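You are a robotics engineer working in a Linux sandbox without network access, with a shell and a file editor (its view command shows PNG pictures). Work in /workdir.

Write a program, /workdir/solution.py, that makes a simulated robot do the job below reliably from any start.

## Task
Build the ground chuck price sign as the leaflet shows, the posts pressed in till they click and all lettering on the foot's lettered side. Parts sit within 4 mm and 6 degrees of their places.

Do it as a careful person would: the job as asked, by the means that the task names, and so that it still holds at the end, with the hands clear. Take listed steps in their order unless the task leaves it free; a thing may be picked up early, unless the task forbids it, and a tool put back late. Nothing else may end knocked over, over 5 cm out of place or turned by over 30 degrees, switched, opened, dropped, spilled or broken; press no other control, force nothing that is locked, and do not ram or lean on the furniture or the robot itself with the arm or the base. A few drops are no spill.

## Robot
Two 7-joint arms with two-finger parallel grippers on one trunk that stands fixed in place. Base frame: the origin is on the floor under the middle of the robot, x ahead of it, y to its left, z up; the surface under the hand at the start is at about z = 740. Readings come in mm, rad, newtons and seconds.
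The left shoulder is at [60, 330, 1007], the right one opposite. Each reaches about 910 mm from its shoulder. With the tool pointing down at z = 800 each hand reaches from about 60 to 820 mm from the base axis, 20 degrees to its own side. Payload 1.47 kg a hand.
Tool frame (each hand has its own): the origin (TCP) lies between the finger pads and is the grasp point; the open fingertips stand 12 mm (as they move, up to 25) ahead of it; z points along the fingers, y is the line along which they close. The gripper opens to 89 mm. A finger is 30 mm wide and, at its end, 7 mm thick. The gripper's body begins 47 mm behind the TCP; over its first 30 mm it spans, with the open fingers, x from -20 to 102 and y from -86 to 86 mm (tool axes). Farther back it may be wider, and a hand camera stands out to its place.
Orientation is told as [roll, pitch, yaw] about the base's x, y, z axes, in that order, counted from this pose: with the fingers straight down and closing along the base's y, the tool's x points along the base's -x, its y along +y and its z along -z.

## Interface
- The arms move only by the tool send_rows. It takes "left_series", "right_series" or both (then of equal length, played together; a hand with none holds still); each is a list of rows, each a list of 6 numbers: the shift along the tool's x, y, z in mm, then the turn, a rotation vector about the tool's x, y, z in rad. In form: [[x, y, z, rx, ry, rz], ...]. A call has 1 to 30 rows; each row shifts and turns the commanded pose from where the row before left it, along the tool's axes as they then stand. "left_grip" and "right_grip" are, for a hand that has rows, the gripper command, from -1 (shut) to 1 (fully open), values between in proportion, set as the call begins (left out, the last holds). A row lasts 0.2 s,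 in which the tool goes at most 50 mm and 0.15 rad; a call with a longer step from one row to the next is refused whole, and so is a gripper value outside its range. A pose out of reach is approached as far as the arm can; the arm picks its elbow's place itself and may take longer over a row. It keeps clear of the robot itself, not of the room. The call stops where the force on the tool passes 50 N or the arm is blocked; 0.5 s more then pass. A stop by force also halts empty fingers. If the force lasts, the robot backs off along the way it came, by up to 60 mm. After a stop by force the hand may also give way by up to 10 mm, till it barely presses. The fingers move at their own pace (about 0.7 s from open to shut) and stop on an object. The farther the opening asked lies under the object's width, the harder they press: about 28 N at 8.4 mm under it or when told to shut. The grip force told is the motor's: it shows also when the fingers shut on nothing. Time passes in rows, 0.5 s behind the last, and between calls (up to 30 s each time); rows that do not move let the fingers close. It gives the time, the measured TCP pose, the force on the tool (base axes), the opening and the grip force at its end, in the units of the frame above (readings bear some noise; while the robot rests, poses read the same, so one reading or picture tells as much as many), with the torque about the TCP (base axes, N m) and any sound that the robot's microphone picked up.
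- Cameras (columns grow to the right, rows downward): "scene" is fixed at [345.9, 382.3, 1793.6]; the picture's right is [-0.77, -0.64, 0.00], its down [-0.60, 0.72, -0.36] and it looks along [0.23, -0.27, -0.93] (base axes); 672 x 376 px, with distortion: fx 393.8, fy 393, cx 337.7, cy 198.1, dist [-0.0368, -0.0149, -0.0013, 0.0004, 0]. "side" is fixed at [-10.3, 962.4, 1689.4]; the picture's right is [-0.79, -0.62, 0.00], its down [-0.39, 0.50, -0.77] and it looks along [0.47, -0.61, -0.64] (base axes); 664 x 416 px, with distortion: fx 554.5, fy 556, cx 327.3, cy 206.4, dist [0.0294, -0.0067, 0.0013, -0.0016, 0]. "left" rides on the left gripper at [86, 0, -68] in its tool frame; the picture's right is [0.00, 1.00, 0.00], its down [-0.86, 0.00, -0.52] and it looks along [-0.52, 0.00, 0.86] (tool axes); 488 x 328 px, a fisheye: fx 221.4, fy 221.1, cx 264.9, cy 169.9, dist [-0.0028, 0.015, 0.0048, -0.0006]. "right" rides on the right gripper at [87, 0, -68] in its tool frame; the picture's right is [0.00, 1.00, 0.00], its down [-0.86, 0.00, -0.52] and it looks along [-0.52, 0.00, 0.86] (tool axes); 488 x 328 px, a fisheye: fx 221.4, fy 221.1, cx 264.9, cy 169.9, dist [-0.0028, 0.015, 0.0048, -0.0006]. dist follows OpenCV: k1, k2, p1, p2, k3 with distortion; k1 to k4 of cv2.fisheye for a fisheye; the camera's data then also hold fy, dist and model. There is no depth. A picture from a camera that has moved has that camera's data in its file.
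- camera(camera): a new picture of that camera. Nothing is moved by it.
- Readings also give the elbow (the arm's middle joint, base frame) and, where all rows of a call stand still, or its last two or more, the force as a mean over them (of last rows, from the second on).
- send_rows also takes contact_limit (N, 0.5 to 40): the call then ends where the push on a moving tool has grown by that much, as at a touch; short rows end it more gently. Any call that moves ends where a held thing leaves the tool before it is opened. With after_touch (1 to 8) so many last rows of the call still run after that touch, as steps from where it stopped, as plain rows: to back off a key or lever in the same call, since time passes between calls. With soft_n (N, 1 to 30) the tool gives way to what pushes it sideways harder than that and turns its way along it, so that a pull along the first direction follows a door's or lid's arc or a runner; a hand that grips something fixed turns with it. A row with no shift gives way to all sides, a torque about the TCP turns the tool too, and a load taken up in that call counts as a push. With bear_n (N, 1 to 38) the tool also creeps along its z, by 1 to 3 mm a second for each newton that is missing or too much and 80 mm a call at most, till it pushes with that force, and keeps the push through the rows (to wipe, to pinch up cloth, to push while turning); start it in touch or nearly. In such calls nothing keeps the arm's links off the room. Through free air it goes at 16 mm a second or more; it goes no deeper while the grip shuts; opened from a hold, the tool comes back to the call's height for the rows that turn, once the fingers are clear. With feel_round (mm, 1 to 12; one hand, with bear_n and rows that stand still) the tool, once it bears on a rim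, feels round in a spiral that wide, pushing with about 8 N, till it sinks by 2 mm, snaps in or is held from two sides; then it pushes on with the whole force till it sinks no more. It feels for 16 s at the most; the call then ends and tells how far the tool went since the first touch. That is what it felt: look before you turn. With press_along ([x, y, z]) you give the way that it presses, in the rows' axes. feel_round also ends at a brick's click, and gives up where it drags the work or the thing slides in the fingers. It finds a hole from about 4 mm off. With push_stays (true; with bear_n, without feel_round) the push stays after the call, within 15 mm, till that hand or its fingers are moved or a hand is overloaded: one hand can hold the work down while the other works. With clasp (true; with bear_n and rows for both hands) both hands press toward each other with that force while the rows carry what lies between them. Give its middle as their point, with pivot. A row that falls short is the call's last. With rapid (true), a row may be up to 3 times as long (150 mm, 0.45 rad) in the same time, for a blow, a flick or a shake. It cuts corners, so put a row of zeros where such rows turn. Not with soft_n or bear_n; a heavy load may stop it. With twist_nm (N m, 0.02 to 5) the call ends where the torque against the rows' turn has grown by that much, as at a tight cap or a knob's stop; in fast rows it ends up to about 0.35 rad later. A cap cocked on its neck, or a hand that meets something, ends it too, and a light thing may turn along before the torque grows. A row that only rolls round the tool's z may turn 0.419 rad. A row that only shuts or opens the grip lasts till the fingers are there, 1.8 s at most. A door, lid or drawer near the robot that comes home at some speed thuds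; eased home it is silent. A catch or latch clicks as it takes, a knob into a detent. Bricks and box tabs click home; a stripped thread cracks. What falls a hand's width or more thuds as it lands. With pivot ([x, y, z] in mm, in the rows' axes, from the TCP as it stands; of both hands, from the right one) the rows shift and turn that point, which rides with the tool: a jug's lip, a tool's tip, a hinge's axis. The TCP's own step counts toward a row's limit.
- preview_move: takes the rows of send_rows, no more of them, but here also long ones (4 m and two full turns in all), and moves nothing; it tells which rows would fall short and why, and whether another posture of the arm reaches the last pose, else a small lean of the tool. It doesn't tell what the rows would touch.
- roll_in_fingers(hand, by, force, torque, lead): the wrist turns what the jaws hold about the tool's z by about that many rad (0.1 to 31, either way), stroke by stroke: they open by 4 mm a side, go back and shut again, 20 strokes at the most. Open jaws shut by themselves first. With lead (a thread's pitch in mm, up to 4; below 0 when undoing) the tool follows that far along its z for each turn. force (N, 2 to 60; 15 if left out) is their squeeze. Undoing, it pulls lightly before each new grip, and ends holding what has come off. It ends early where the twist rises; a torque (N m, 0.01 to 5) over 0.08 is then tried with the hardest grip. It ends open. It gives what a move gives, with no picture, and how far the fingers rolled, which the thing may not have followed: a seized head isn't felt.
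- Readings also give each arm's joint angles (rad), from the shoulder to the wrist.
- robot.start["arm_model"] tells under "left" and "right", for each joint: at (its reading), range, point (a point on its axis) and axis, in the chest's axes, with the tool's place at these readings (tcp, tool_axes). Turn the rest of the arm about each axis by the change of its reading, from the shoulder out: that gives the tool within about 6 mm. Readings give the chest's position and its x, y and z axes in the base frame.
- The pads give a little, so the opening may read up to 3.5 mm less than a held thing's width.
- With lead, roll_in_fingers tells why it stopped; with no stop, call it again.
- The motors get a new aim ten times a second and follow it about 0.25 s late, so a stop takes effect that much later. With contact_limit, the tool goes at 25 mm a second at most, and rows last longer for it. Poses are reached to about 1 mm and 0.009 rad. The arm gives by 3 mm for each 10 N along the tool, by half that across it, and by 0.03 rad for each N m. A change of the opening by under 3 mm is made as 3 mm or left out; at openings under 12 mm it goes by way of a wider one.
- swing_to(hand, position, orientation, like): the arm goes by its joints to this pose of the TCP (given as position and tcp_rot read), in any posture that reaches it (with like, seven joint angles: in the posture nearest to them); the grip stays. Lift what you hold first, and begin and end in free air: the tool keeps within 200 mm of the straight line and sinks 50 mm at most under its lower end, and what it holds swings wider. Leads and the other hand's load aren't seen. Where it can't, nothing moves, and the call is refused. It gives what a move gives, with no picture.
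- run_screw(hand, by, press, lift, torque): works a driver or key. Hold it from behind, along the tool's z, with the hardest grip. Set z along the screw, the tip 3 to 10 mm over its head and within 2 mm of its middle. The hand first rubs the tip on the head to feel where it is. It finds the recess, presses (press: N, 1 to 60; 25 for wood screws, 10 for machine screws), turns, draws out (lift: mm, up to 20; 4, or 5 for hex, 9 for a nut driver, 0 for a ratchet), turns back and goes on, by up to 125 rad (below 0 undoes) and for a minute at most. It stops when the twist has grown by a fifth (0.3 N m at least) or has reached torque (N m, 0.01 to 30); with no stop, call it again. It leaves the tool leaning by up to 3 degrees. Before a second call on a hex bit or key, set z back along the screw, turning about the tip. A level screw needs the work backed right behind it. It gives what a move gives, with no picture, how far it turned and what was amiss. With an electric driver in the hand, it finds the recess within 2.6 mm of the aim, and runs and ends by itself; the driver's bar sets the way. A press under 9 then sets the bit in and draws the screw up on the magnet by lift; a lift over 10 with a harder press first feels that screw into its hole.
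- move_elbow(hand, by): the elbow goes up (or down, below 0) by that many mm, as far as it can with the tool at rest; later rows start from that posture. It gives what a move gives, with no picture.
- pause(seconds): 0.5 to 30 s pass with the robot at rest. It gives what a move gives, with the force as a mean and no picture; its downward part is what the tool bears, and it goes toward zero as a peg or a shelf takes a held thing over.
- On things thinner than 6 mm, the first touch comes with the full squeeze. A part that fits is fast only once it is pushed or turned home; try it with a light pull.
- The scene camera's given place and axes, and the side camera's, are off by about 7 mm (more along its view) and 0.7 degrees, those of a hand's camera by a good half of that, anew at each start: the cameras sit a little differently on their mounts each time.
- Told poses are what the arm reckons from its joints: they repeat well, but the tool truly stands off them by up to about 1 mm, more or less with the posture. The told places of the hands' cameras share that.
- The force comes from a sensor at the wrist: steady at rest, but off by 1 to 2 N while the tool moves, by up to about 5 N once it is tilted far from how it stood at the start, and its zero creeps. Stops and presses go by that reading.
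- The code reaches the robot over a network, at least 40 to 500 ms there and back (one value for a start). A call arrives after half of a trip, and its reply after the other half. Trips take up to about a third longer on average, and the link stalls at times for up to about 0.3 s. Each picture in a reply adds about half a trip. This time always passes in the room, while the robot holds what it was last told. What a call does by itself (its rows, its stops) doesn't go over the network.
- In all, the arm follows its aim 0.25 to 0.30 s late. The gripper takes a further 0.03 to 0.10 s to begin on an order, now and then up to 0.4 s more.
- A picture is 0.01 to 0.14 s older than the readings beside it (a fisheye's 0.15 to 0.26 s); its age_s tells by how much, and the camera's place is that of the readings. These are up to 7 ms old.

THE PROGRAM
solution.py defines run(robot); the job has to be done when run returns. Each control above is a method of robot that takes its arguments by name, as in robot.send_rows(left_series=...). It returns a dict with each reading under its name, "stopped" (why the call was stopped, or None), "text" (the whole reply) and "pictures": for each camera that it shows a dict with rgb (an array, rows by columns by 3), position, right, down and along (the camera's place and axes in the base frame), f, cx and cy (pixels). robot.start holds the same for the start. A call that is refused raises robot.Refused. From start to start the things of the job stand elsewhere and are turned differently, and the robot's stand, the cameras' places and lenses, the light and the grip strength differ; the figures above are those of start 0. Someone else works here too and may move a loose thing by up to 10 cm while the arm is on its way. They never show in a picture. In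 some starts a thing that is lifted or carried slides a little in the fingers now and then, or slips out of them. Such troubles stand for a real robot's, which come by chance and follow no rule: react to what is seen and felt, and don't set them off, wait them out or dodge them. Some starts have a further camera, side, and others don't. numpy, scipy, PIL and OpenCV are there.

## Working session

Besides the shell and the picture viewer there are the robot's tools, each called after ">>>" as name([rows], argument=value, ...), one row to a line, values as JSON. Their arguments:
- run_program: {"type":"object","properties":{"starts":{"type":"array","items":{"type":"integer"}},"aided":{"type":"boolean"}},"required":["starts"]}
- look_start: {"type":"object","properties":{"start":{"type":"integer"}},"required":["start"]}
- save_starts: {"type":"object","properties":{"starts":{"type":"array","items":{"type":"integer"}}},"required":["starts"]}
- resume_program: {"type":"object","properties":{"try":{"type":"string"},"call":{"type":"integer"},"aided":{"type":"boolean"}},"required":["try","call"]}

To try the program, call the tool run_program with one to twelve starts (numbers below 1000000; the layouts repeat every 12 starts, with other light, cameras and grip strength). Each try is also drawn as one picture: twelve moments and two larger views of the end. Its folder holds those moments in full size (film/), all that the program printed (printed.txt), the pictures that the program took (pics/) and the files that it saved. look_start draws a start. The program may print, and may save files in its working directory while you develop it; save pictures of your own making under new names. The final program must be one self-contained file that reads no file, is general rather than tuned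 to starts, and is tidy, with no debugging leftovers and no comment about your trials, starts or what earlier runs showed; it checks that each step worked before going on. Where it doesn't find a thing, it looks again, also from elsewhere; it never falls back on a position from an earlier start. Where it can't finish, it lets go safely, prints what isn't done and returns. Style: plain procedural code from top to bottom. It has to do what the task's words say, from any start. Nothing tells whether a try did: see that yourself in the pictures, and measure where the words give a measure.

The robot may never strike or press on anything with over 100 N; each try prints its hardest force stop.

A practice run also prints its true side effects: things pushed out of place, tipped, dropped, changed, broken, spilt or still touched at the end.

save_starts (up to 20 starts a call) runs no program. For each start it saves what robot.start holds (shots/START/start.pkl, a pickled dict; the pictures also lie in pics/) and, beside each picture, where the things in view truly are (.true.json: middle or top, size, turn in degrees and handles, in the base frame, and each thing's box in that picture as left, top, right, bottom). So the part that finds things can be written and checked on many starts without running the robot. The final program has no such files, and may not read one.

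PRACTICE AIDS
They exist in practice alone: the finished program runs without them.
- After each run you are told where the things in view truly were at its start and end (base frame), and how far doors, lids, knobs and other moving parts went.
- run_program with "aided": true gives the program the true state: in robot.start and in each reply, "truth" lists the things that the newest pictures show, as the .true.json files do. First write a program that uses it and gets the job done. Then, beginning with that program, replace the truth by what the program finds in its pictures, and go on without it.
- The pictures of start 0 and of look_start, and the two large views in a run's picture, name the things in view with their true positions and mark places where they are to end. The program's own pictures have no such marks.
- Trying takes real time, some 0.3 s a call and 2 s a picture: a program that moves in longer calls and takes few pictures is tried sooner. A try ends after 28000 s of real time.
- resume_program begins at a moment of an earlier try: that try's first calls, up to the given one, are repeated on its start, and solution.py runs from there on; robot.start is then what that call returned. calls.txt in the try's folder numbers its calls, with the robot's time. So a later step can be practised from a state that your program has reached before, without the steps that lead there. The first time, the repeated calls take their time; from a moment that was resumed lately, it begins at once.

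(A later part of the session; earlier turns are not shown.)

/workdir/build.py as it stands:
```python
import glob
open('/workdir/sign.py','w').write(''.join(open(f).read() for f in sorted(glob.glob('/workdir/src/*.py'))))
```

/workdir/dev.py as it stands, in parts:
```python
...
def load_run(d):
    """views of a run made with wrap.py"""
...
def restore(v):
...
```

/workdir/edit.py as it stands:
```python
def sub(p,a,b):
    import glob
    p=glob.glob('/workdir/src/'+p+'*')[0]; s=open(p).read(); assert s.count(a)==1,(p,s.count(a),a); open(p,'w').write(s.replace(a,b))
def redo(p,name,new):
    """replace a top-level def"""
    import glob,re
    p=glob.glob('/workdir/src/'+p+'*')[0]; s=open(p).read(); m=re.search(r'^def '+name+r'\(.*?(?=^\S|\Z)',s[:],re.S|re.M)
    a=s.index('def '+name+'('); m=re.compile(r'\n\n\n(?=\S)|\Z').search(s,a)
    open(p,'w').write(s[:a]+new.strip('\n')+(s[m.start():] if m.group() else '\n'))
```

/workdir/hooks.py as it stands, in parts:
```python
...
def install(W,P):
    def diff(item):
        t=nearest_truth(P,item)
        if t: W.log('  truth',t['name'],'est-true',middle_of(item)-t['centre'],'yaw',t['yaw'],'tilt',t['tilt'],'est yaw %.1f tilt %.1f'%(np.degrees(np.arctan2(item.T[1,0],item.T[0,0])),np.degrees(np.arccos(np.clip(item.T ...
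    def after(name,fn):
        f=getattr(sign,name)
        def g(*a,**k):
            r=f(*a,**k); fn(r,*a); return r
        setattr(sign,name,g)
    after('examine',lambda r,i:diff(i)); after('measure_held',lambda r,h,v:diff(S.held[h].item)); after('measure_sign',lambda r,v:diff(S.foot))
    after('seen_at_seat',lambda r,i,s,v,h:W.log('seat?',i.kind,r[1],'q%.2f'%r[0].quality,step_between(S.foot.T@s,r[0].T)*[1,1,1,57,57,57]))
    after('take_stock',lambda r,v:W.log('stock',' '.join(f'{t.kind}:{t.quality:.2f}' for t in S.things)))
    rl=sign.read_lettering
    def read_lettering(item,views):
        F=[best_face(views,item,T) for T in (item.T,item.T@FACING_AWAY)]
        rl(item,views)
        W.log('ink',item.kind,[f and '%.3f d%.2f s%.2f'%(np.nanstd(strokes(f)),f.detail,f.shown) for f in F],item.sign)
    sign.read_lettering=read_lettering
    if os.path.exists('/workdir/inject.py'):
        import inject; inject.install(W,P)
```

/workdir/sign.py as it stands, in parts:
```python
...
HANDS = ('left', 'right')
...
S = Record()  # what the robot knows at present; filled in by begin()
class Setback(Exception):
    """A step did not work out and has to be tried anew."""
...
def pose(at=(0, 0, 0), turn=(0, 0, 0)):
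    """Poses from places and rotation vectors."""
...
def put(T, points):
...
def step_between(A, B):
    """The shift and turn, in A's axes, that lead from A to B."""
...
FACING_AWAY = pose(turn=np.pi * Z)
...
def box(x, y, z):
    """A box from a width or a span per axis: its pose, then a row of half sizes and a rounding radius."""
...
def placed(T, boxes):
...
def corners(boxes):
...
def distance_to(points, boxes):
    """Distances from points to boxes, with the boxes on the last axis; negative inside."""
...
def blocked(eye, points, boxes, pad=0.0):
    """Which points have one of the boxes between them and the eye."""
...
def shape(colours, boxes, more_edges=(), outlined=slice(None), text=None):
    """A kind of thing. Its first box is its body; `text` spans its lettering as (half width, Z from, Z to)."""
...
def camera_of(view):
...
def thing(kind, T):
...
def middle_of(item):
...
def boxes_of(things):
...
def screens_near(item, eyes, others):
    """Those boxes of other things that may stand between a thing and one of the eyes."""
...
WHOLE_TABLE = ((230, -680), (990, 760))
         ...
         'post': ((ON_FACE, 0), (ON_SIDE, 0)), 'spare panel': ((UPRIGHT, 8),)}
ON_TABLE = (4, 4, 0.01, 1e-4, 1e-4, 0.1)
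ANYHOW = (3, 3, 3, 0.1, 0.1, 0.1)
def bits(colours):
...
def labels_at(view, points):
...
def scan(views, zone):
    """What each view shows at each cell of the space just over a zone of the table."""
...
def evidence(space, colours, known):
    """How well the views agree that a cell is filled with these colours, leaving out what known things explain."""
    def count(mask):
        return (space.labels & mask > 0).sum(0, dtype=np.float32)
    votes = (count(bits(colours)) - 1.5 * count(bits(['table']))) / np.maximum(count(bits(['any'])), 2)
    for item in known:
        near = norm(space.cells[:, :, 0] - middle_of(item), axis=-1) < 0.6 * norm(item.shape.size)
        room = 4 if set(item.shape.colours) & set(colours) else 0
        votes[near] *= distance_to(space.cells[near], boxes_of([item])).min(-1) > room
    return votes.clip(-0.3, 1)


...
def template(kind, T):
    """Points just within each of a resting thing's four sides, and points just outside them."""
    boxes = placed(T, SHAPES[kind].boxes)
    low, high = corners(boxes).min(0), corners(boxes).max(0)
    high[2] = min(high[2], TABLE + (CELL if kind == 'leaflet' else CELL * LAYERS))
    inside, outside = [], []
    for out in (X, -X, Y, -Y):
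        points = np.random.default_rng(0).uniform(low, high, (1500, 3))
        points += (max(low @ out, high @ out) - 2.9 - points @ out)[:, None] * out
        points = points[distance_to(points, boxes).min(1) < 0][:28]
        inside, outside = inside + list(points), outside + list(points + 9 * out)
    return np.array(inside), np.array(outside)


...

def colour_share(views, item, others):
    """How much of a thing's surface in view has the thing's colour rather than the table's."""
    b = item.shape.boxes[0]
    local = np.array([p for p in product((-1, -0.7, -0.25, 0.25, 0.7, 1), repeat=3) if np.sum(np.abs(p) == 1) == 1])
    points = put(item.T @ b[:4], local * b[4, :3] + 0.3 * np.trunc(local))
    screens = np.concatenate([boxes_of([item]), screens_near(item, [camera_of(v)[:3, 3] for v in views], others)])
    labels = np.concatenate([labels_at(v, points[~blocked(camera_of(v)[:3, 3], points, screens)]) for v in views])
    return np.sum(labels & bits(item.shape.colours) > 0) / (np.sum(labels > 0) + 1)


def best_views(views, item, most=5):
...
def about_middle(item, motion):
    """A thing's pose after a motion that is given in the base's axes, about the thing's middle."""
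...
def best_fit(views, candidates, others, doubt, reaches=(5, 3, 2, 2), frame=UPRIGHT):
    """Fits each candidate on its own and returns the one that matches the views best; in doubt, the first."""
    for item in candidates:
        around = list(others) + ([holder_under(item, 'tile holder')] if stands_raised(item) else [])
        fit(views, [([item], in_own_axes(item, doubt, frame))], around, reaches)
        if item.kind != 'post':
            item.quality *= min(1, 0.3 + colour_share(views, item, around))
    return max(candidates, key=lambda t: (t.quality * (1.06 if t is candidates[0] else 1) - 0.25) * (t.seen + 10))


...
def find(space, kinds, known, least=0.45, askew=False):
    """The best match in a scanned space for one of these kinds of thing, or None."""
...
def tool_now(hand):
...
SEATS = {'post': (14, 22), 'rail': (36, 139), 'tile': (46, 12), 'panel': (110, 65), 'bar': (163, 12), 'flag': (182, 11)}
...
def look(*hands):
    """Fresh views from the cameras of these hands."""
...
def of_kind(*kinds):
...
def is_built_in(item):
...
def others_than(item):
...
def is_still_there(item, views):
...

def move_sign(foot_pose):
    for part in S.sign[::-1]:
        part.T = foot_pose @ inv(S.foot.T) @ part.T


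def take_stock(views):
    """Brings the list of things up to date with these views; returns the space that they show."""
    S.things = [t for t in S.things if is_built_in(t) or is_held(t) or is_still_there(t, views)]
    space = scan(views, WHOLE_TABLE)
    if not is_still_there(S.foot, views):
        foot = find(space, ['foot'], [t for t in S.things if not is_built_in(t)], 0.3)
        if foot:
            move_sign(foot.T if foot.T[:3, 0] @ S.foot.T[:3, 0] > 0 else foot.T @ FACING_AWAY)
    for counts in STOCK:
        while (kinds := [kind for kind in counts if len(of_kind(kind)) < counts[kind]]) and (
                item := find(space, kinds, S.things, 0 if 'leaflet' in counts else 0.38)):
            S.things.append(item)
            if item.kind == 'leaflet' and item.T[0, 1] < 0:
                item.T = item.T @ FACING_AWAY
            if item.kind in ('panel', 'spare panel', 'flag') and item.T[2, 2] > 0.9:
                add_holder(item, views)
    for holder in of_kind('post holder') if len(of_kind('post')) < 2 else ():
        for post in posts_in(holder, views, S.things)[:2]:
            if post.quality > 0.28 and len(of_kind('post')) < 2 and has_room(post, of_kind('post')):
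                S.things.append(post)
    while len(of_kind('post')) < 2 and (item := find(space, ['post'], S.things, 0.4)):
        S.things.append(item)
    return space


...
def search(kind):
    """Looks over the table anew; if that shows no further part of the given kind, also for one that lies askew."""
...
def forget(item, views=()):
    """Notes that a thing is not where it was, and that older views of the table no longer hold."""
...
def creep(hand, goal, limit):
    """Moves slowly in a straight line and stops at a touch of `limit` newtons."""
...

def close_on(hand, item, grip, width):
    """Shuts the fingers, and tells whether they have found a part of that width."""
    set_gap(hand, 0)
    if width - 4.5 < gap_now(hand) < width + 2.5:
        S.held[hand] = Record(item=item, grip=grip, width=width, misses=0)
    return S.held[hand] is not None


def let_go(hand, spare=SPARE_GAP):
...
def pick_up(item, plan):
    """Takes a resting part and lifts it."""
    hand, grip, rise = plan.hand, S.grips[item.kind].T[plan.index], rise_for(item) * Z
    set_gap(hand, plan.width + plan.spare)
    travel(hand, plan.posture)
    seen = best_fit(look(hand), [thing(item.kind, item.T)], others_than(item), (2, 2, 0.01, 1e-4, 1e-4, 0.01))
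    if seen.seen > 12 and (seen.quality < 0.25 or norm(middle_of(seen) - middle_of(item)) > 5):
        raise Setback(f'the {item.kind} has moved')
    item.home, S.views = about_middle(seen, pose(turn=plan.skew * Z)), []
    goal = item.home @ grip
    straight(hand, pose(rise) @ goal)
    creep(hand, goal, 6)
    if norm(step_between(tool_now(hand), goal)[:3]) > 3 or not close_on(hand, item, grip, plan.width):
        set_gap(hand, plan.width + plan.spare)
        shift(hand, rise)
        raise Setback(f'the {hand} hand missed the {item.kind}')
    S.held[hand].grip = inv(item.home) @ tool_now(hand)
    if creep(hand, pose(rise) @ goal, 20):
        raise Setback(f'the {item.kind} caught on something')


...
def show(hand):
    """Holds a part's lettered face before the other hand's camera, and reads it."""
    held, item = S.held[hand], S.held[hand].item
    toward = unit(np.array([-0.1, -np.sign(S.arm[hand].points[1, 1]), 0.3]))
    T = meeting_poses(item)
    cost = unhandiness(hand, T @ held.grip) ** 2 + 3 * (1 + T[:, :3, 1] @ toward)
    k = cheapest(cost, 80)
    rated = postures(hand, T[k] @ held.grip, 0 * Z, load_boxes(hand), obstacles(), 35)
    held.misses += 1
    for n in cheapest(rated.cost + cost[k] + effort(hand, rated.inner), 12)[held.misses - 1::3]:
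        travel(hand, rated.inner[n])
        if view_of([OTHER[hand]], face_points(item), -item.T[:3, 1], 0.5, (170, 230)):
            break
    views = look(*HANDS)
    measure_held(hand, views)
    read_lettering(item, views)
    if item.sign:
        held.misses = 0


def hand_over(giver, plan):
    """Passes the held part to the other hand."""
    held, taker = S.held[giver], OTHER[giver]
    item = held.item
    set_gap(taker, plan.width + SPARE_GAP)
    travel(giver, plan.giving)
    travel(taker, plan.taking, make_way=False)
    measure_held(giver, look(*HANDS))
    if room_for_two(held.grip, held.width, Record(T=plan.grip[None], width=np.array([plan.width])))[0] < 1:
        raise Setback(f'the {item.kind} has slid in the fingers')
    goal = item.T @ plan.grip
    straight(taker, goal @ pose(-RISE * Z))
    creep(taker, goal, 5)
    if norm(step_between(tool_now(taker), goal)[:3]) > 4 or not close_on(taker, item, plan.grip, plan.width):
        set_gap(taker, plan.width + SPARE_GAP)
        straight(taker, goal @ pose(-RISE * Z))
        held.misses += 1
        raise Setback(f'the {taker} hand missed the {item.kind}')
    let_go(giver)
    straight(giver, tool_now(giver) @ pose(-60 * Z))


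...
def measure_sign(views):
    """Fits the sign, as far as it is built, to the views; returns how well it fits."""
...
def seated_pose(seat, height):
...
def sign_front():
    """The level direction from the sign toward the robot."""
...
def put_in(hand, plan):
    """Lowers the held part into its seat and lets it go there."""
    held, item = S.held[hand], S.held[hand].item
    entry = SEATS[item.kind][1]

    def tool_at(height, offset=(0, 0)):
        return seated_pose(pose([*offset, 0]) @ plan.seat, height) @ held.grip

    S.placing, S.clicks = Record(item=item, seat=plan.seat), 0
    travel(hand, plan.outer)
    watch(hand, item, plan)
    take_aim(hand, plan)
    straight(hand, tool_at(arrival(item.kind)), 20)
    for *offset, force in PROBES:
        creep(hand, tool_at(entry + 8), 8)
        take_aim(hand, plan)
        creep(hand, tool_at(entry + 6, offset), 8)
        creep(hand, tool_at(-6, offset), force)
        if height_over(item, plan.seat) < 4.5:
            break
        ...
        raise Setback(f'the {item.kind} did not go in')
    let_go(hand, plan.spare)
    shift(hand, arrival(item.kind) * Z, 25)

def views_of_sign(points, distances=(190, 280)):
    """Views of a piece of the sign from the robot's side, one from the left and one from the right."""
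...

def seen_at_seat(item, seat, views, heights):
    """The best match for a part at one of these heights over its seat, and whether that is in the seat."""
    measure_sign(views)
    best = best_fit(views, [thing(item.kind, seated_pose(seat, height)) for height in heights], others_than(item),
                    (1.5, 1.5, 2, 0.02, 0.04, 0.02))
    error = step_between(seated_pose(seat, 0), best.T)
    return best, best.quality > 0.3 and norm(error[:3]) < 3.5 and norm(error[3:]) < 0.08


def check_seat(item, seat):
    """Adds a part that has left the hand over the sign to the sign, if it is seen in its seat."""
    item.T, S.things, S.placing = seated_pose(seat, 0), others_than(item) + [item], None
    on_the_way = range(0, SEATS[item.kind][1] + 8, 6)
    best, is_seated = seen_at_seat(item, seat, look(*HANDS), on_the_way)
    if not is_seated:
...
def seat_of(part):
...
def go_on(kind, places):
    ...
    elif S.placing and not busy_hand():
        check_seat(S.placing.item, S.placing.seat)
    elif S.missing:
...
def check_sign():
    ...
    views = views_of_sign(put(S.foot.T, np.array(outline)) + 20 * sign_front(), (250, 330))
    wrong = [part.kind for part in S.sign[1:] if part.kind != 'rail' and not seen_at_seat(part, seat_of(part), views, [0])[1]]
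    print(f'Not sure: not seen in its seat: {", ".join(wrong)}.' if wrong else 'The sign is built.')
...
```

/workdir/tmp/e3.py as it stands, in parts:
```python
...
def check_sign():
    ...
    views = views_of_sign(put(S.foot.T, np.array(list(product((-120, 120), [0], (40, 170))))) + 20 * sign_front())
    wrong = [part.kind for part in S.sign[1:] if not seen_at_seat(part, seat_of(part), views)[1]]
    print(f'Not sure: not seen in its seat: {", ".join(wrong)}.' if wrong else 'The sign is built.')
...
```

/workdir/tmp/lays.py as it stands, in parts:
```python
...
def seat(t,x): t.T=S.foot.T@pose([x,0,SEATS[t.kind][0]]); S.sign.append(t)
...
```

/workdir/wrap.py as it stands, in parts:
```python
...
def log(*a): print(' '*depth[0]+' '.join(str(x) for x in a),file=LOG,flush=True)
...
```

```bash
cd /workdir && ./lg 016_start32 1110 1122 | grep "#" | cut -c1-130; ./lg 016_start32 1140 1150 | grep "#" | cut -c1-130;  ./lg 016_start32 1197 1206 | grep "#" | cut -c1-130; for r in 016_start30 016_start35 015_start3 015_start29 016_start32; do echo $r; ./lg $r | grep -B16 -E "missed the (tile|rail)" | grep -E "truth|> pick_up|contact_limit=6|missed|gap [0-9.]+ n1 $" | sed -E 's/stopped in row ([0-9]+).*/STOP \1/' | cut -c1-125 | head -24; done
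```

```text
 # 876 send_ l [706.9 187.2 866.5] F [2.1 -0.5 -0.3] gap 43.5 n1 
 # 877 swing l [706.9 187. 936.2] F [1.3 -0.4 -1.1] gap 43.5 dq0.00 
 # 878 swing l [703.2 123.7 842.] F [2.2 -0.6 -0.8] gap 43.5 dq0.01 
 # 881 send_ l [702.7 123.8 841.2] F [2.4 -0.5 -0.4] gap 43.5 n1 
 # 882 send_ l [702.8 123.1 779.9] F [2.9 -0.5 1.6] gap 41.2 n14 contact_limit=6 stopped in row 14 (left hand): the force on the t
 # 883 send_ l [702.8 123. 779.9] F [3.1 -0.3 2.1] gap 41.2 n1 
 # 884 send_ l [702.2 122.1 848.7] F [2.4 -0.9 -0.4] gap 40.9 n2 
 # 885 send_ l [702.9 122.1 909.7] F [2. -0.6 -0.9] gap 40.9 n12 contact_limit=12 
# 886 swing l [628.8 146.5 1036.4] F [2.4 -0.7 -0.2] gap 40.9 dq0.01 
# 887 swing l [515.9 430.7 1059.7] F [2.5 -0.9 -0.4] gap 40.9 dq0.01 
 # 902 send_ l [735.8 193.3 860.9] F [2. -0.4 -0.3] gap 40.9 n1 
 # 903 swing l [703.3 123.6 842.3] F [2.3 -0.4 -0.5] gap 40.9 dq0.00 
 # 906 send_ l [702. 123.7 841.] F [2.4 -0.7 -0.5] gap 40.9 n1 
 # 907 send_ l [704.1 123.7 779.8] F [1.1 0.2 1.7] gap 40.9 n14 contact_limit=6 stopped in row 14 (left hand): the force on the to
 # 908 send_ l [703.6 123.7 780.] F [1.9 -0.2 2.] gap 41.2 n1 
 # 909 send_ l [702.9 123.9 848.5] F [2.3 -0.8 -1.] gap 40.9 n2 
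 # 910 send_ l [703.3 125.2 908.6] F [2.5 -0.9 -0.2] gap 40.9 n13 contact_limit=12 
# 911 swing l [630.1 149.6 1036.9] F [2.6 -1. -0.4] gap 40.9 dq0.00 
 # 951 send_ l [735.4 193.5 860.] F [1.9 -0.2 -0.3] gap 40.9 n1 
 # 952 swing l [702.2 123.1 846.8] F [2.1 -0.7 -0.7] gap 40.9 dq0.00 
 # 955 send_ l [702.5 124.1 846.6] F [2.3 -0.7 -0.2] gap 40.9 n1 
 # 956 send_ l [703. 124.1 779.5] F [1.4 0.4 3.2] gap 41.2 n14 contact_limit=6 
 # 957 send_ l [703. 122.9 781.3] F [2.6 -0.5 4.2] gap 30.4 n1 
 # 958 send_ l [701.6 124.7 843.2] F [2.5 -0.8 -1.9] gap 30.4 n14 contact_limit=20 
016_start30
 truth figure nine tile est-true [0.25 -1.27 -0.] yaw -9.0 tilt 90 est yaw -8.4 tilt 90.0
> pick_up <tile [523.25 131.73 746.] q0.67> {cost=6.68 hand=right width=36.00 spare=7}
 # 476 send_ r [300.1 -560.1 1039.9] F [-0.8 -0.3 0.] gap 42.7 n1 
 # 486 send_ r [522.9 140.4 835.] F [-1.1 -0.1 0.2] gap 42.7 n1 
 # 487 send_ r [522.4 140.6 770.1] F [-2. -0.7 0.6] gap 42.7 n14 contact_limit=6 STOP 14
 # 488 send_ r [522.6 140.6 770.2] F [-2. -0.4 0.4] gap 42.7 n1 
< pick_up SETBACK the right hand missed the tile
 truth figure nine tile est-true [0.03 -1.2 -0.] yaw -9.0 tilt 90 est yaw -8.9 tilt 90.0
> pick_up <tile [523.03 131.8 746.] q0.70> {cost=6.87 hand=right width=36.00 spare=7}
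 # 502 send_ r [299.9 -560.1 1040.] F [-1. -0.5 0.1] gap 42.7 n1 
 # 511 send_ r [523.8 140.7 835.7] F [-1. -0.4 -0.1] gap 42.7 n1 
 # 512 send_ r [525.1 140.9 770.2] F [-1.5 -0.7 0.7] gap 42.7 n14 contact_limit=6 STOP 14
 # 513 send_ r [524.3 140.6 770.4] F [-1. -0.4 0.3] gap 42.7 n1 
< pick_up SETBACK the right hand missed the tile
> pick_up <tile [482.28 254.12 746.] q0.75> {cost=6.17 hand=right width=36.00 spare=14.00}
 # 526 send_ r [300.1 -559.9 1040.] F [-0.8 -0.6 -0.1] gap 49.9 n1 
 # 537 send_ r [482.4 248. 834.3] F [-1.2 -0.3 0.1] gap 49.9 n1 
 # 538 send_ r [483.7 247. 766.7] F [-1.2 -0.6 0.3] gap 49.9 n14 contact_limit=6 
 # 539 send_ r [483.6 246.9 766.3] F [-1. -0.2 0.2] gap 0.0 n1 
 # 540 send_ r [483.6 246.9 766.3] F [-1.2 -0.4 0.1] gap 49.7 n1 
< pick_up SETBACK the right hand missed the tile
016_start35
 truth figure nine tile est-true [-0.42 0.07 -0.] yaw 166.0 tilt 90 est yaw 166.0 tilt 90.0
> pick_up <tile [578.58 -148.93 746.] q0.58> {cost=25.66 hand=right width=64.00 spare=12}
 # 98 send_ r [584.8 -99.2 864.6] F [-0.2 0.6 0.1] gap 76.0 n1 
 # 103 send_ r [578.4 -149.1 833.7] F [-0.1 0.4 0.] gap 76.0 n1 
 # 104 send_ r [579.6 -149. 764.1] F [-0.5 0.2 0.1] gap 76.0 n14 contact_limit=6 
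 # 105 send_ r [579.7 -148.8 764.2] F [-0.2 0. 0.3] gap 67.7 n1 
 # 106 send_ r [579.7 -148.8 764.2] F [-0.3 0.2 0.1] gap 76.5 n1 
< pick_up SETBACK the right hand missed the tile
 truth figure nine tile est-true [0.21 -0.49 -0.] yaw 167.0 tilt 90 est yaw 167.0 tilt 90.0
> pick_up <tile [579.21 -149.49 746.] q0.64> {cost=25.67 hand=right width=64.00 spare=12}
 # 122 send_ r [572.2 -112.6 866.2] F [-0.4 0.7 0.1] gap 76.5 n1 
 # 128 send_ r [580.1 -149. 834.5] F [-0.3 0.1 0.3] gap 76.5 n1 
 # 129 send_ r [580. -148.4 763.8] F [-0.3 0.3 0.3] gap 76.5 n15 contact_limit=6 
 # 130 send_ r [582.9 -146.5 772.6] F [-1.9 1.1 12.8] gap 54.0 n1 
 # 131 send_ r [582.6 -146.8 772.5] F [-0.4 0.3 0.4] gap 75.6 n1 
< pick_up SETBACK the right hand missed the tile
015_start3
 truth dollar tile est-true [-0.24 -0.69 0.] yaw 120.0 tilt 90 est yaw 119.9 tilt 90.0
> pick_up <tile [422.76 -86.69 746.] q0.73> {cost=6.12 hand=left width=36.00 spare=14.00}
 # 326 send_ l [300.1 559.8 1040.3] F [-0.3 0.4 -0.1] gap 50.4 n1 
 # 333 send_ l [416.7 -90.4 835.9] F [0. 0.4 -0.2] gap 50.4 n1 
 # 334 send_ l [416.4 -90.3 765.3] F [-0.1 0.9 -0.1] gap 50.4 n15 contact_limit=6 
 # 335 send_ l [416.2 -90.3 765.2] F [-0.3 0.9 -0.2] gap 0.0 n1 
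 # 336 send_ l [416.2 -90.3 765.3] F [-0.3 0.8 -0.3] gap 49.6 n1 
< pick_up SETBACK the left hand missed the tile
015_start29
 truth figure three tile est-true [0.33 -0.23 -0.] yaw 6.0 tilt 90 est yaw 5.7 tilt 90.0
> pick_up <tile [404.33 -212.23 746.] q0.64> {cost=6.41 hand=left width=36.00 spare=14.00}
 # 316 send_ l [300.4 559.6 1039.7] F [-0.3 -0.3 -0.4] gap 50.0 n1 
 # 324 send_ l [403.8 -204.2 835.7] F [-0.3 -0.6 -0.3] gap 50.0 n1 
 # 325 send_ l [400.2 -205.6 764.9] F [-0.4 -0.2 -0.3] gap 50.0 n14 contact_limit=6 
 # 326 send_ l [400.4 -205.6 765.] F [-0.4 -0.2 -0.4] gap 50.0 n1 
< pick_up SETBACK the left hand missed the tile
016_start32
 truth price rail est-true [-0.61 0.02 -0.] yaw -85.0 tilt 0 est yaw -85.1 tilt 0.0
> pick_up <rail rail [670.39 350.02 751.] q0.68> {cost=1.01 hand=left width=18.00 spare=14.00}
 # 232 send_ l [645.8 372.5 846.3] F [0.8 -0.7 -0.4] gap 31.9 n1 
 # 236 send_ l [670.4 348.2 846.1] F [0.6 -0.3 -0.3] gap 31.9 n1 
 # 237 send_ l [670.7 348.9 776.3] F [0.5 0.2 -0.5] gap 31.9 n14 contact_limit=6 
 # 238 send_ l [670.6 348.9 776.6] F [0.6 0.1 -0.1] gap 0.0 n1 
 # 239 send_ l [670.6 348.8 776.6] F [0.7 0. -0.4] gap 31.9 n1 
< pick_up SETBACK the left hand missed the rail
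```

```bash
cd /workdir && W=140 ./lgs 016_start30 "put_in.*" 400 | grep -A22 -m1 "check_seat <rail"; W=140 ./lgs 016_start30 "check_sign" 14;  grep -h "seat? " runs/01[56]*/log.txt | awk '{print $2,$3,$4}' | sort | awk '{k=$1" "$2; a[k]=a[k]" "substr($3,2)} END{for(k in a) print k,a[k]}' | sort | cut -c1-260
```

```text
382 > check_seat <rail rail [608 199 787] q0.84> .
387  seat? rail False q0.45 [-0.09 -0.87 17.45 0.08 0.08 0.04]
402  seat? rail False q0.49 [0.31 -3.55 0.97 -7.1 0.03 0.05]
403 < check_seat SETBACK the rail is not in its seat
406 > examine <rail rail [606 199 787] q0.84>
416  < settle 0.67 <rail rail [608 200 788] q0.67>
417  ink rail ['0.273 d0.53 s1.00', None] rail
419  truth price rail est-true [0.91 -0.62 1.13] yaw -90.0 tilt 0 est yaw -89.8 tilt 4.2
420 < plan_pick {cost=1.11 hand=left width=18.00 spare=14.00} <rail rail [608 200 788] q0.67>
421 > pick_up <rail rail [608 200 788] q0.67> {cost=1.11 hand=left width=18.00 spare=14.00}
432 > put_in left {cost=0.25 spare=14.00}
442  < measure_held 0.51
443  truth price rail est-true [1.54 -1.26 0.66] yaw -90.0 tilt 2 est yaw -89.7 tilt 0.4
450  < measure_held 0.58
451  truth price rail est-true [1.43 -0.81 0.75] yaw -90.0 tilt 2 est yaw -89.6 tilt 0.5
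458 > check_seat <rail rail [609 200 787] q0.67> .
463  seat? rail True q0.53 [-0.24 -1.75 0.35 -2.72 -0.12 0.12]
469 > examine <tile [385 -45.57 746] q0.75>
478  < settle 0.68 <tile [386 -45.12 746] q0.68>
479  ink tile ['0.011 d0.87 s1.00', None] None
481  truth dollar tile est-true [0.58 -0.12 -0.] yaw -111 tilt 90 est yaw -111 tilt 90.0
482 < plan_pick {cost=6.18 hand=right width=36.00 spare=14.00} <tile [386 -45.12 746] q0.68>
483 > pick_up <tile [386 -45.12 746] q0.68> {cost=6.18 hand=right width=36.00 spare=14.00}
1349 > check_sign
1364  seat? post True q0.62 [0.46 0.2 -0. -0.21 -0.01 0.16]
1367  seat? post True q0.67 [-0. 0.13 0. -0.55 -0.05 -0.11]
1370  seat? tile True q0.76 [-0.3 0.27 -0.09 -0.19 -0.3 0.11]
1373  seat? tile True q0.74 [-0.38 -2.02 0.71 -2.72 0.02 0.06]
1376  seat? tile True q0.77 [0.68 -0.02 0.43 -0.53 -0.14 0.04]
1379  seat? tile True q0.66 [-0.07 -1.03 0.22 -1.17 -0.29 -0.21]
1382  seat? tile True q0.82 [-0.27 0.65 0.6 -0.38 0.05 -0.23]
1385  seat? panel True q0.41 [-0.03 -0.18 -0.02 -0.13 0.06 -0.]
1388  seat? bar False q0.57 [0.29 0.23 -1.23 4.72 -0.28 0.03]
1391  seat? flag True q0.84 [0.1 -0.92 -0.11 -1.45 0.1 -0.05]
1392 < check_sign None
bar False  0.09 0.14 0.57
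bar True  0.38 0.38 0.39 0.41 0.42 0.42 0.42 0.42 0.43 0.44 0.46 0.52 0.52 0.53 0.56 0.57 0.58
flag False  0.00
flag True  0.56 0.75 0.76 0.77 0.77 0.80 0.81 0.81 0.82 0.82 0.82 0.83 0.84 0.85 0.86 0.87 0.87
panel False  0.00 0.00 0.14 0.17
panel True  0.38 0.41 0.41 0.41 0.46 0.46 0.50 0.53 0.54 0.54 0.55 0.55 0.56 0.57 0.62 0.63 0.66 0.68
post False  0.00 0.06 0.09 0.18 0.21 0.27 0.29
post True  0.50 0.57 0.57 0.59 0.59 0.60 0.61 0.61 0.61 0.62 0.62 0.62 0.62 0.66 0.66 0.66 0.66 0.66 0.67 0.67 0.68 0.68 0.70 0.70 0.70 0.70 0.71 0.71 0.72 0.73 0.75 0.75 0.76 0.76 0.76 0.80
rail False  0.00 0.00 0.15 0.17 0.39 0.42 0.45 0.49
rail True  0.42 0.43 0.50 0.50 0.53 0.57 0.59 0.60 0.63 0.65 0.68
tile False  0.11 0.12 0.12 0.16
tile True  0.66 0.67 0.70 0.71 0.72 0.72 0.73 0.74 0.74 0.74 0.74 0.74 0.75 0.75 0.76 0.76 0.76 0.77 0.77 0.78 0.78 0.78 0.79 0.79 0.79 0.79 0.80 0.80 0.80 0.80 0.80 0.81 0.81 0.81 0.81 0.81 0.81 0.82 0.82 0.82 0.82 0.82 0.82 0.82 0.82 0.83 0.83 0.83 0.83 0.84
```

```bash
cd /workdir && cat > tmp/e8.py <<'E'
from edit import *
redo('d_','colour_share','''def surface_shows(colours, views, item, local, others):
    """For each sight of a point on a thing's surface, whether it has one of these colours."""
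    points = put(item.T, np.array(local))
    screens = np.concatenate([boxes_of([item]), screens_near(item, [camera_of(v)[:3, 3] for v in views], others)])
    labels = np.concatenate([labels_at(v, points[~blocked(camera_of(v)[:3, 3], points, screens)]) for v in views])
    return labels[labels > 0] & bits(colours) > 0


def colour_share(views, item, others):
    """How much of a thing in view has the right colour. A post mirrors what is near: it is told by its one black end."""
    if item.kind == 'post':
        ring = [(side * x, end * y) for x, y in ((6, 9.3), (12.3, 6.5)) for side, end in product((-1, 1), repeat=2)]
        plug, head = (surface_shows(['black'], views, item, [(x, y, z + up) for x, y in ring for up in (4, 11, 18)], others)
                      for z in (0, 139))
        return np.r_[plug, [1] * 3].mean() * np.r_[~head, [1] * 3].mean()
    body = item.shape.boxes[0]
    local = np.array([p for p in product((-1, -0.7, -0.25, 0.25, 0.7, 1), repeat=3) if np.sum(np.abs(p) == 1) == 1])
    right = surface_shows(item.shape.colours, views, item, put(body[:4], local * body[4, :3] + 0.3 * np.trunc(local)), others)
    return right.sum() / (len(right) + 1)
''')
sub('d_',"""        if item.kind != 'post':
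            item.quality *= min(1, 0.3 + colour_share(views, item, around))
""","""        item.quality *= min(1, 0.3 + colour_share(views, item, around))
""")
sub('d_',"""        room = 4 if set(item.shape.colours) & set(colours) else 0
""","""        room = (14 if item.kind == 'leaflet' else 4) if set(item.shape.colours) & set(colours) else 0
""")
sub('d_','''"""Points just within each of a resting thing's four sides, and points just outside them."""''','''"""Points just within each of a resting thing's four sides, and points just outside them.
    Of a post only the top counts, as its sides mirror the table."""''')
sub('d_',"""        points = points[distance_to(points, boxes).min(1) < 0][:28]
""","""        near_top = distance_to(points + 4 * Z, boxes).min(1) > 0
        points = points[(distance_to(points, boxes).min(1) < 0) & (near_top | (kind != 'post'))][:28]
""")
E
python tmp/e8.py; cat > tmp/q.py <<'E'
from dev import *
import time
def show(t): return t and (middle_of(t).round(), round(t.quality,2), 'Z', t.T[:3,2].round(2),'X',t.T[:3,0].round(2))
for run,a,b in (('016_start33',31,47),('016_start34',34,50),('015_start28',None,None),('016_start31',0,16),('016_start32',0,16),('016_start30',0,16)):
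    V=load_run(run)
    if a is None:
        import re
        L=open(f'runs/{run}/log.txt').read(); i=L.index('post is not where it was'); j=L.index('< take_stock',i); n=[int(x) for x in re.findall(r'@ view (\d+)',L[i:j])]; a,b=n[0],n[-1]+1
    restore(V[b]); S.things=[t for t in S.things if t.kind!='post' or t.T[2,2]>.99 and t.T[2,3]<760]
    vs=V[a:b]; 
    for v in vs: v.labels=None
    print(run,a,b,{(tuple(t['centre']),t['yaw'],t['tilt']) for v in vs for t in v.s['truth'] or [] if 'grooved' in t['name']})
    sp=scan(vs,WHOLE_TABLE)
    for askew in (0,1):
        t0=time.process_time(); print('  ',askew,show(find(sp,['post'],S.things,0.2,askew)),round(time.process_time()-t0))
E
./py tmp/q.py
```

```text
016_start33 31 47 {((733.0, -336.0, 828.0), -84.0, 0), ((749.0, -150.0, 752.0), 78.0, 90)}
   0 (array([ 750., -152.,  752.]), np.float64(0.69), 'Z', array([0.13, 0.99, 0.  ]), 'X', array([-0.,  0., -1.])) 2
   1 (array([ 751., -152.,  751.]), np.float64(0.68), 'Z', array([ 0.13,  0.99, -0.01]), 'X', array([-0.  , -0.01, -1.  ])) 30
016_start34 34 50 {((608.0, 115.0, 835.0), 90.0, 0), ((535.0, -108.0, 759.0), 38.0, 96)}
   0 None 2
   1 (array([ 536., -109.,  758.]), np.float64(0.57), 'Z', array([-0.61,  0.79, -0.1 ]), 'X', array([-0.78, -0.61, -0.14])) 30
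015_start28 86 102 {((715.0, -312.0, 829.0), -94.0, 0), ((608.0, 115.0, 835.0), -90.0, 0)}
   0 None 2
   1 (array([906.,  73., 772.]), np.float64(0.68), 'Z', array([ 0.97,  0.25, -0.01]), 'X', array([-0.01,  0.  , -1.  ])) 29
016_start31 0 16 {((826.0, -239.0, 828.0), -108.0, 0), ((844.0, -182.0, 828.0), -108.0, 0)}
   0 None 2
   1 (array([898., 378., 806.]), np.float64(0.24), 'Z', array([0.8 , 0.03, 0.6 ]), 'X', array([-0.07,  1.  ,  0.04])) 24
016_start32 0 16 {((724.0, -158.0, 828.0), -96.0, 0), ((718.0, -217.0, 828.0), -96.0, 0)}
   0 None 2
   1 (array([946., 580., 823.]), np.float64(0.51), 'Z', array([ 0.37,  0.44, -0.82]), 'X', array([-0.76,  0.65,  0.01])) 27
016_start30 0 16 {((761.0, -113.0, 828.0), -92.0, 0), ((763.0, -53.0, 828.0), -92.0, 0)}
   0 None 2
   1 (array([902., 748., 761.]), np.float64(0.21), 'Z', array([1.  , 0.03, 0.01]), 'X', array([-0.03,  1.  ,  0.  ])) 25
```

```bash
cd /workdir && cat > tmp/e9.py <<'E'
from edit import *
sub('d_',"""        near = norm(space.cells[:, :, 0] - middle_of(item), axis=-1) < 0.6 * norm(item.shape.size)
        room = (14 if item.kind == 'leaflet' else 4) if set(item.shape.colours) & set(colours) else 0
        votes[near] *= distance_to(space.cells[near], boxes_of([item])).min(-1) > room
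""","""        near = norm(space.cells[:, :, 0] - middle_of(item), axis=-1) < 0.65 * norm(item.shape.size)
        boxes, blur = (placed(item.T, BEHIND_LEAFLET), 30) if item.kind == 'leaflet' else (boxes_of([item]), 4)
        votes[near] *= distance_to(space.cells[near], boxes).min(-1) > blur * bool(set(item.shape.colours) & set(colours))
""")
sub('d_',"ON_TABLE = (4, 4,","BEHIND_LEAFLET = box(430, (-100, 250), (0, 300))[None]  # the space whose colours come from the leaflet's drawings\nON_TABLE = (4, 4,")
sub('h_','''def seen_at_seat(item, seat, views, heights):
    """The best match for a part at one of these heights over its seat, and whether that is in the seat."""
    measure_sign(views)
    best = best_fit(views, [thing(item.kind, seated_pose(seat, height)) for height in heights], others_than(item),
                    (1.5, 1.5, 2, 0.02, 0.04, 0.02))
''','''def seen_at_seat(item, seat, views, heights):
    """The best match for a part at one of these heights over its seat, and whether that is in the seat."""
    measure_sign(views)
    roll = 0.004 if item.kind in ('rail', 'bar') else 0.02
    best = best_fit(views, [thing(item.kind, seated_pose(seat, height)) for height in heights], others_than(item),
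                    (1.5, 1, 2, roll, 0.04, 0.02))
''')
sub('h_','''def check_seat(item, seat):
    """Adds a part that has left the hand over the sign to the sign, if it is seen in its seat."""
    item.T, S.things, S.placing = seated_pose(seat, 0), others_than(item) + [item], None
    on_the_way = range(0, SEATS[item.kind][1] + 8, 6)
''','''def check_seat(item, seat, has_fallen):
    """Adds a part that has left the hand over the sign to the sign, if it is seen in its seat."""
    item.T, S.things, S.placing = seated_pose(seat, 0), others_than(item) + [item], None
    on_the_way = range(0, SEATS[item.kind][1] + 8 if has_fallen else 7, 6)
''')
sub('h_',"S.placing, S.clicks = Record(item=item, seat=plan.seat), 0","S.placing, S.clicks = Record(item=item, seat=plan.seat, has_fallen=True), 0")
sub('h_',"""    let_go(hand, plan.spare)
""","""    S.placing.has_fallen = False
    let_go(hand, plan.spare)
""")
sub('i_',"check_seat(S.placing.item, S.placing.seat)","check_seat(**vars(S.placing))")
sub('h_','''def close_on(hand, item, grip, width):''','''def edge_in(hand, goal, limit):
    """Brings open fingers round a part, and tells whether they got there."""
    if not creep(hand, goal, limit) and norm(step_between(tool_now(hand), goal)[:3]) > 1.8:
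        creep(hand, goal, limit)
    return norm(step_between(tool_now(hand), goal)[:3]) < 3.5


def close_on(hand, item, grip, width):''')
sub('h_',"""    creep(hand, goal, 6)
    if norm(step_between(tool_now(hand), goal)[:3]) > 3 or not close_on(hand, item, grip, plan.width):
""","""    if not (edge_in(hand, goal, 6) and close_on(hand, item, grip, plan.width)):
""")
sub('h_',"""    creep(taker, goal, 5)
    if norm(step_between(tool_now(taker), goal)[:3]) > 4 or not close_on(taker, item, plan.grip, plan.width):
""","""    if not (edge_in(taker, goal, 5) and close_on(taker, item, plan.grip, plan.width)):
""")
E
python tmp/e9.py; ./py tmp/q.py; cat > tmp/sc.py <<'E'
# replays all seat checks of the logs
from dev import *
import re,glob
for f in sorted(glob.glob('runs/01[56]*/log.txt')):
    run=f.split('/')[1]; V=load_run(run); views=[]; out=[]; final=False
    for l in open(f):
        if '> check_seat' in l or '> check_sign' in l: views=[]; final='check_sign' in l; used=False
        if m:=re.search(r'@ view (\d+)',l):
            if views and used: views=[]
            used=False; views.append(V[int(m.group(1))])
        if (m:=re.search(r'seat\? (rail|bar) (\w+) q([.\d]+)',l)):
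            used=True; k=m.group(1)
            if final and k=='rail': continue
            restore(views[-1]); item=of_kind(k)[0]; seat=inv(S.foot.T)@item.T
            for v in views: v.slack=Record(T=np.eye(4))
            b,ok=seen_at_seat(item,seat,views,[0,6]); e=step_between(seated_pose(seat,0),b.T)
            out.append(f"{k}{'F' if final else ''} {m.group(2)[0]}>{str(ok)[0]} {b.quality:.2f} {e[:3].round(1)}")
        if 'seat?' in l: used=True
    print(run,' | '.join(out))
E
./py tmp/sc.py
```

```text
016_start33 31 47 {((733.0, -336.0, 828.0), -84.0, 0), ((749.0, -150.0, 752.0), 78.0, 90)}
   0 (array([ 750., -152.,  752.]), np.float64(0.69), 'Z', array([0.13, 0.99, 0.  ]), 'X', array([-0.,  0., -1.])) 2
   1 (array([ 751., -152.,  751.]), np.float64(0.68), 'Z', array([ 0.13,  0.99, -0.01]), 'X', array([-0.  , -0.01, -1.  ])) 26
016_start34 34 50 {((608.0, 115.0, 835.0), 90.0, 0), ((535.0, -108.0, 759.0), 38.0, 96)}
   0 None 2
   1 (array([ 536., -109.,  758.]), np.float64(0.57), 'Z', array([-0.61,  0.79, -0.1 ]), 'X', array([-0.78, -0.61, -0.14])) 18
015_start28 86 102 {((715.0, -312.0, 829.0), -94.0, 0), ((608.0, 115.0, 835.0), -90.0, 0)}
   0 None 2
   1 (array([ 693., -304.,  763.]), np.float64(0.27), 'Z', array([ 0.08,  1.  , -0.02]), 'X', array([ 0.1 , -0.03, -0.99])) 18
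016_start31 0 16 {((826.0, -239.0, 828.0), -108.0, 0), ((844.0, -182.0, 828.0), -108.0, 0)}
   0 None 2
   1 None 24
016_start32 0 16 {((724.0, -158.0, 828.0), -96.0, 0), ((718.0, -217.0, 828.0), -96.0, 0)}
   0 None 2
   1 (array([351., 706., 751.]), np.float64(0.24), 'Z', array([ 1.  ,  0.01, -0.03]), 'X', array([0.  , 0.9 , 0.43])) 21
016_start30 0 16 {((761.0, -113.0, 828.0), -92.0, 0), ((763.0, -53.0, 828.0), -92.0, 0)}
   0 None 2
   1 None 23
015_start24 rail T>T 0.62 [-0.4 -0.1  1. ] | bar T>T 0.38 [-0.3 -0.2 -1.1] | barF T>T 0.42 [ 0.4  0.1 -0.8]
015_start28 rail T>T 0.59 [-0.8  0.5  1.2] | bar T>T 0.42 [-0.2 -0.3 -1.7] | barF T>T 0.49 [ 0.4 -0.2 -0.7]
015_start29 rail T>T 0.65 [-0.1  0.5  0.8] | bar T>T 0.42 [-0.3  0.1 -0.6] | barF T>T 0.59 [ 0.6 -1.  -1.5]
015_start3 rail T>T 0.50 [0.2 0.4 1.4] | bar T>T 0.38 [-0.1  0.9 -1.1] | barF T>T 0.43 [ 0.  -0.5 -0.7]
016_start30 rail F>F 0.44 [-0.7 -1.3  7. ] | rail F>F 0.48 [ 0.1 -3.4  1. ] | rail T>T 0.51 [-0.2 -1.8  0.4] | bar T>T 0.44 [-1.1 -0.3 -2.4] | barF F>F 0.59 [ 0.3  0.7 -1. ]
016_start31 rail F>F 0.00 [0. 0. 0.] | rail F>F 0.14 [ 0.3 -0.5  0.3] | rail T>T 0.56 [-0.8 -0.3  1.8] | bar T>T 0.42 [-0.1  1.4 -0.7] | barF T>T 0.57 [ 0.3  0.2 -1.1]
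016_start32 rail T>T 0.50 [-0.4  0.2 -0.3] | bar F>F 0.14 [ 0.4  0.3 -1.2] | bar F>F 0.08 [ 0.1 -2.1  0.1] | bar T>T 0.42 [-0.4  0.6 -0.9] | barF T>T 0.56 [-0. -1. -1.]
016_start33 
016_start34 rail F>F 0.00 [-0.  0.  0.] | rail F>F 0.11 [-0.8  1.7 -0.9] | rail T>T 0.58 [ 0.   0.6 -0.4] | bar T>T 0.36 [-0.2 -1.1 -0.4] | barF T>T 0.52 [ 0.4 -0.6 -1.1]
016_start35 rail T>T 0.68 [ 0.8 -0.6  0.2] | bar T>T 0.51 [-0.7  0.  -1.9] | barF T>T 0.58 [ 0.4 -0.2 -0.8]
```

```bash
cd /workdir && cat > tmp/e10.py <<'E'
from edit import *
redo('h_','seen_at_seat','''def seen_at_seat(item, seat, views, has_fallen=False):
    """The best match for a part in or over its seat, and whether that is in the seat."""
    measure_sign(views)
    heights = range(0, SEATS[item.kind][1] + 8 if has_fallen else 7, 6)
    doubt = (1.5, 1, 2, 0.004 if item.kind in ('rail', 'bar') else 0.02, 0.02, 0.02)
    best = best_fit(views, [thing(item.kind, seated_pose(seat, height)) for height in heights], others_than(item), doubt,
                    frame=S.foot.T)
    error = step_between(seated_pose(seat, 0), best.T)
    return best, best.quality > (0.33 if has_fallen else 0.22) and norm(error[:3]) < 3.8 and norm(error[3:]) < 0.08
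''')
redo('h_','check_seat','''def check_seat(item, seat, has_fallen):
    """Adds a part that has left the hand over the sign to the sign, if it is seen in its seat."""
    item.T, S.things, S.placing = seated_pose(seat, 0), others_than(item) + [item], None
    best, is_seated = seen_at_seat(item, seat, look(*HANDS), has_fallen)
    if not is_seated:
        views = views_of_sign(corners(boxes_of([item])[:1]) + 15 * sign_front())
        best, is_seated = seen_at_seat(item, seat, views, has_fallen)
    if not is_seated:
        item.T = best.T
        if best.quality < (0.4 if has_fallen else 0.25):
            forget(item)
        raise Setback(f'the {item.kind} is not in its seat')
    item.T = seated_pose(seat, 0)
    S.sign.append(item)
    S.unpressed = item if item.kind == 'post' and not S.clicks else None
''')
sub('i_',"seen_at_seat(part, seat_of(part), views, [0])","seen_at_seat(part, seat_of(part), views)")
E
python tmp/e10.py; sed -i 's/views,\[0,6\])/views)/' tmp/sc.py; sed -i "s/lambda r,i,s,v,h:/lambda r,i,s,v,h=0:/" hooks.py; ./py tmp/sc.py
```

```text
015_start24 rail T>T 0.62 [-0.5 -0.4  1. ] | bar T>T 0.39 [-0.2 -0.2 -1.1] | barF T>T 0.44 [ 0.5  0.  -0.6]
015_start28 rail T>T 0.59 [-0.9 -0.   1.4] | bar T>T 0.41 [-0.1 -0.1 -1.8] | barF T>T 0.49 [ 0.5 -0.2 -0.6]
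015_start29 rail T>T 0.66 [-0.2  0.1  0.9] | bar T>T 0.42 [-0.3  0.1 -0.6] | barF T>T 0.50 [ 0.2 -0.8 -1. ]
015_start3 rail T>T 0.50 [ 0.3 -0.5  1.7] | bar T>T 0.37 [ 0.1 -0.  -0.7] | barF T>T 0.43 [ 0.1 -0.3 -0.8]
016_start30 rail F>T 0.53 [-0.4 -0.5  0.4] | rail F>T 0.52 [ 0.1 -1.7  0.7] | rail T>T 0.56 [-0.4 -0.8  0.3] | bar T>T 0.44 [-1.2 -0.2 -2.4] | barF F>T 0.48 [ 0.2 -0.6 -0.9]
016_start31 rail F>F 0.00 [0. 0. 0.] | rail F>F 0.13 [0.2 0.1 0.7] | rail T>T 0.57 [-0.9 -0.7  2. ] | bar T>T 0.42 [ 0.   0.3 -0.3] | barF T>T 0.54 [ 0.3 -0.3 -1.2]
016_start32 rail T>T 0.51 [-0.5 -0.6 -0.2] | bar F>F 0.13 [-1.   0.1  6.2] | bar F>F 0.08 [-0.3 -0.9  0.5] | bar T>T 0.43 [-0.4  0.1 -1.1] | barF T>T 0.52 [ 0.1  0.5 -1.2]
016_start33 
016_start34 rail F>F 0.00 [-0.  0.  0.] | rail F>F 0.14 [-1.   0.7 -0.5] | rail T>T 0.65 [ 0.1 -0.1 -0.2] | bar T>T 0.38 [-0.3 -1.2 -0.5] | barF T>T 0.54 [ 0.5 -0.4 -1.2]
016_start35 rail T>T 0.67 [ 0.9 -0.6  0.2] | bar T>T 0.52 [-0.7 -0.  -1.8] | barF T>T 0.58 [ 0.5 -0.2 -0.8]
```

```bash
cd /workdir && cat > tmp/e11.py <<'E'
from edit import *
redo('g_','move_sign','''def follow_foot(space):
    """Moves the sign to where its foot is seen, if the foot matches better there than where it was."""
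    others = [t for t in S.things if not is_built_in(t)]
    if found := find(space, ['foot'], others, 0.3):
        best = best_fit(best_views(space.views, found), [thing('foot', S.foot.T), found], others, ON_TABLE)
        T = best.T if best.T[:3, 0] @ S.foot.T[:3, 0] > 0 else best.T @ FACING_AWAY
        for part in S.sign[::-1]:
            part.T = T @ inv(S.foot.T) @ part.T
''')
sub('g_',"""    if not is_still_there(S.foot, views):
        foot = find(space, ['foot'], [t for t in S.things if not is_built_in(t)], 0.3)
        if foot:
            move_sign(foot.T if foot.T[:3, 0] @ S.foot.T[:3, 0] > 0 else foot.T @ FACING_AWAY)
""","""    follow_foot(space)
""")
sub('h_',"""        held.misses += 1
        raise Setback(f'the {item.kind} did not go in')
""","""        held.misses += 1
        forget(S.foot)
        raise Setback(f'the {item.kind} did not go in')
""")
E
python tmp/e11.py; cat > tmp/q.py <<'E'
from dev import *
import re,glob,time
for f in sorted(glob.glob('runs/016*/log.txt')):
    run=f.split('/')[1]; L=open(f).read(); V=None
    if '33' in run: continue
    for m in re.finditer(r'> search.*?< take_stock',L,re.S):
        n=[int(x) for x in re.findall(r'@ view (\d+)',m.group(0))]; V=V or load_run(run); vs=V[n[0]:n[-1]+1]; out=[]
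        sp=scan(vs,WHOLE_TABLE)
        for d,a in (((0,0,0),0),((0,30,0),0),((60,-50,0),.3)):
            restore(vs[-1]); T0=S.foot.T.copy(); D=about_middle(S.foot,pose(d,a*Z))@inv(T0)
            for p in S.sign: p.T=D@p.T
            follow_foot(sp); out.append(step_between(T0,S.foot.T)[[0,1,5]].round(2))
        print(run,len(S.sign),len(vs),*out)
E
./py tmp/q.py
```

```text
016_start30 1 16 [-0.6  -1.05  0.  ] [-0.61 -1.06  0.  ] [-0.61 -1.06  0.  ]
016_start30 9 16 [-0. -0. -0.] [-30.     0.08  -0.  ] [50.17 59.86  0.3 ]
016_start31 3 16 [ 0.53 -0.05  0.  ] [ 0.55 -0.05  0.  ] [ 0.55 -0.05  0.  ]
016_start31 11 16 [ 0.23 -0.06 -0.  ] [ 0.24 -0.03 -0.  ] [ 0.24 -0.03 -0.  ]
016_start31 11 16 [ 0.1  -0.17 -0.  ] [ 0.11 -0.16 -0.  ] [ 0.11 -0.16 -0.  ]
016_start32 10 16 [ 0.74 -0.03  0.  ] [ 0.75 -0.    0.01] [ 0.75 -0.    0.01]
016_start32 11 16 [ 0.17 -0.07  0.  ] [ 0.18 -0.03  0.  ] [ 0.18 -0.03  0.  ]
016_start34 2 16 [ 0.63 -0.85 -0.  ] [ 0.65 -0.9  -0.  ] [ 0.65 -0.9  -0.  ]
016_start34 3 16 [ 0.08 -0.66  0.  ] [ 0.09 -0.72  0.  ] [ 0.09 -0.72  0.  ]
016_start34 4 16 [ 1.12 -1.58 -0.  ] [ 1.17 -1.71 -0.  ] [ 1.17 -1.71 -0.  ]
016_start35 9 16 [-0.66 -1.22 -0.  ] [-0.7  -1.29 -0.  ] [-0.7  -1.29 -0.  ]
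016_start35 11 16 [-0.8  -0.82 -0.01] [-0.86 -0.87 -0.01] [-0.86 -0.87 -0.01]
016_start35 11 16 [-0.44 -0.85 -0.01] [-0.46 -0.93 -0.01] [-0.46 -0.93 -0.01]
```

```bash
cd /workdir && cat > inject.json <<'E'
{"36":{"post":[1,0.5]},"37":{"post":[1,1.0],"bar":[1,0.3]},"38":{"post":[2,0.6],"flag":[1,1.0]},"39":{"panel":[1,1.0]},"40":{"rail":[1,1.0]},"41":{"tile":[3,1.0],"bar":[1,1.0]},
"42":{"panel":[1,0.8]},"43":{"flag":[1,0.8]},"44":{"post":[1,0.3]},"45":{"rail":[1,0.8]},"46":{"bar":[1,0.6]},"47":{"tile":[6,1.0],"panel":[2,1.0]}}
E
python build.py; python tmp/lint.py
```

```text
unused []
S unset set() lines 2029 longest 139
```

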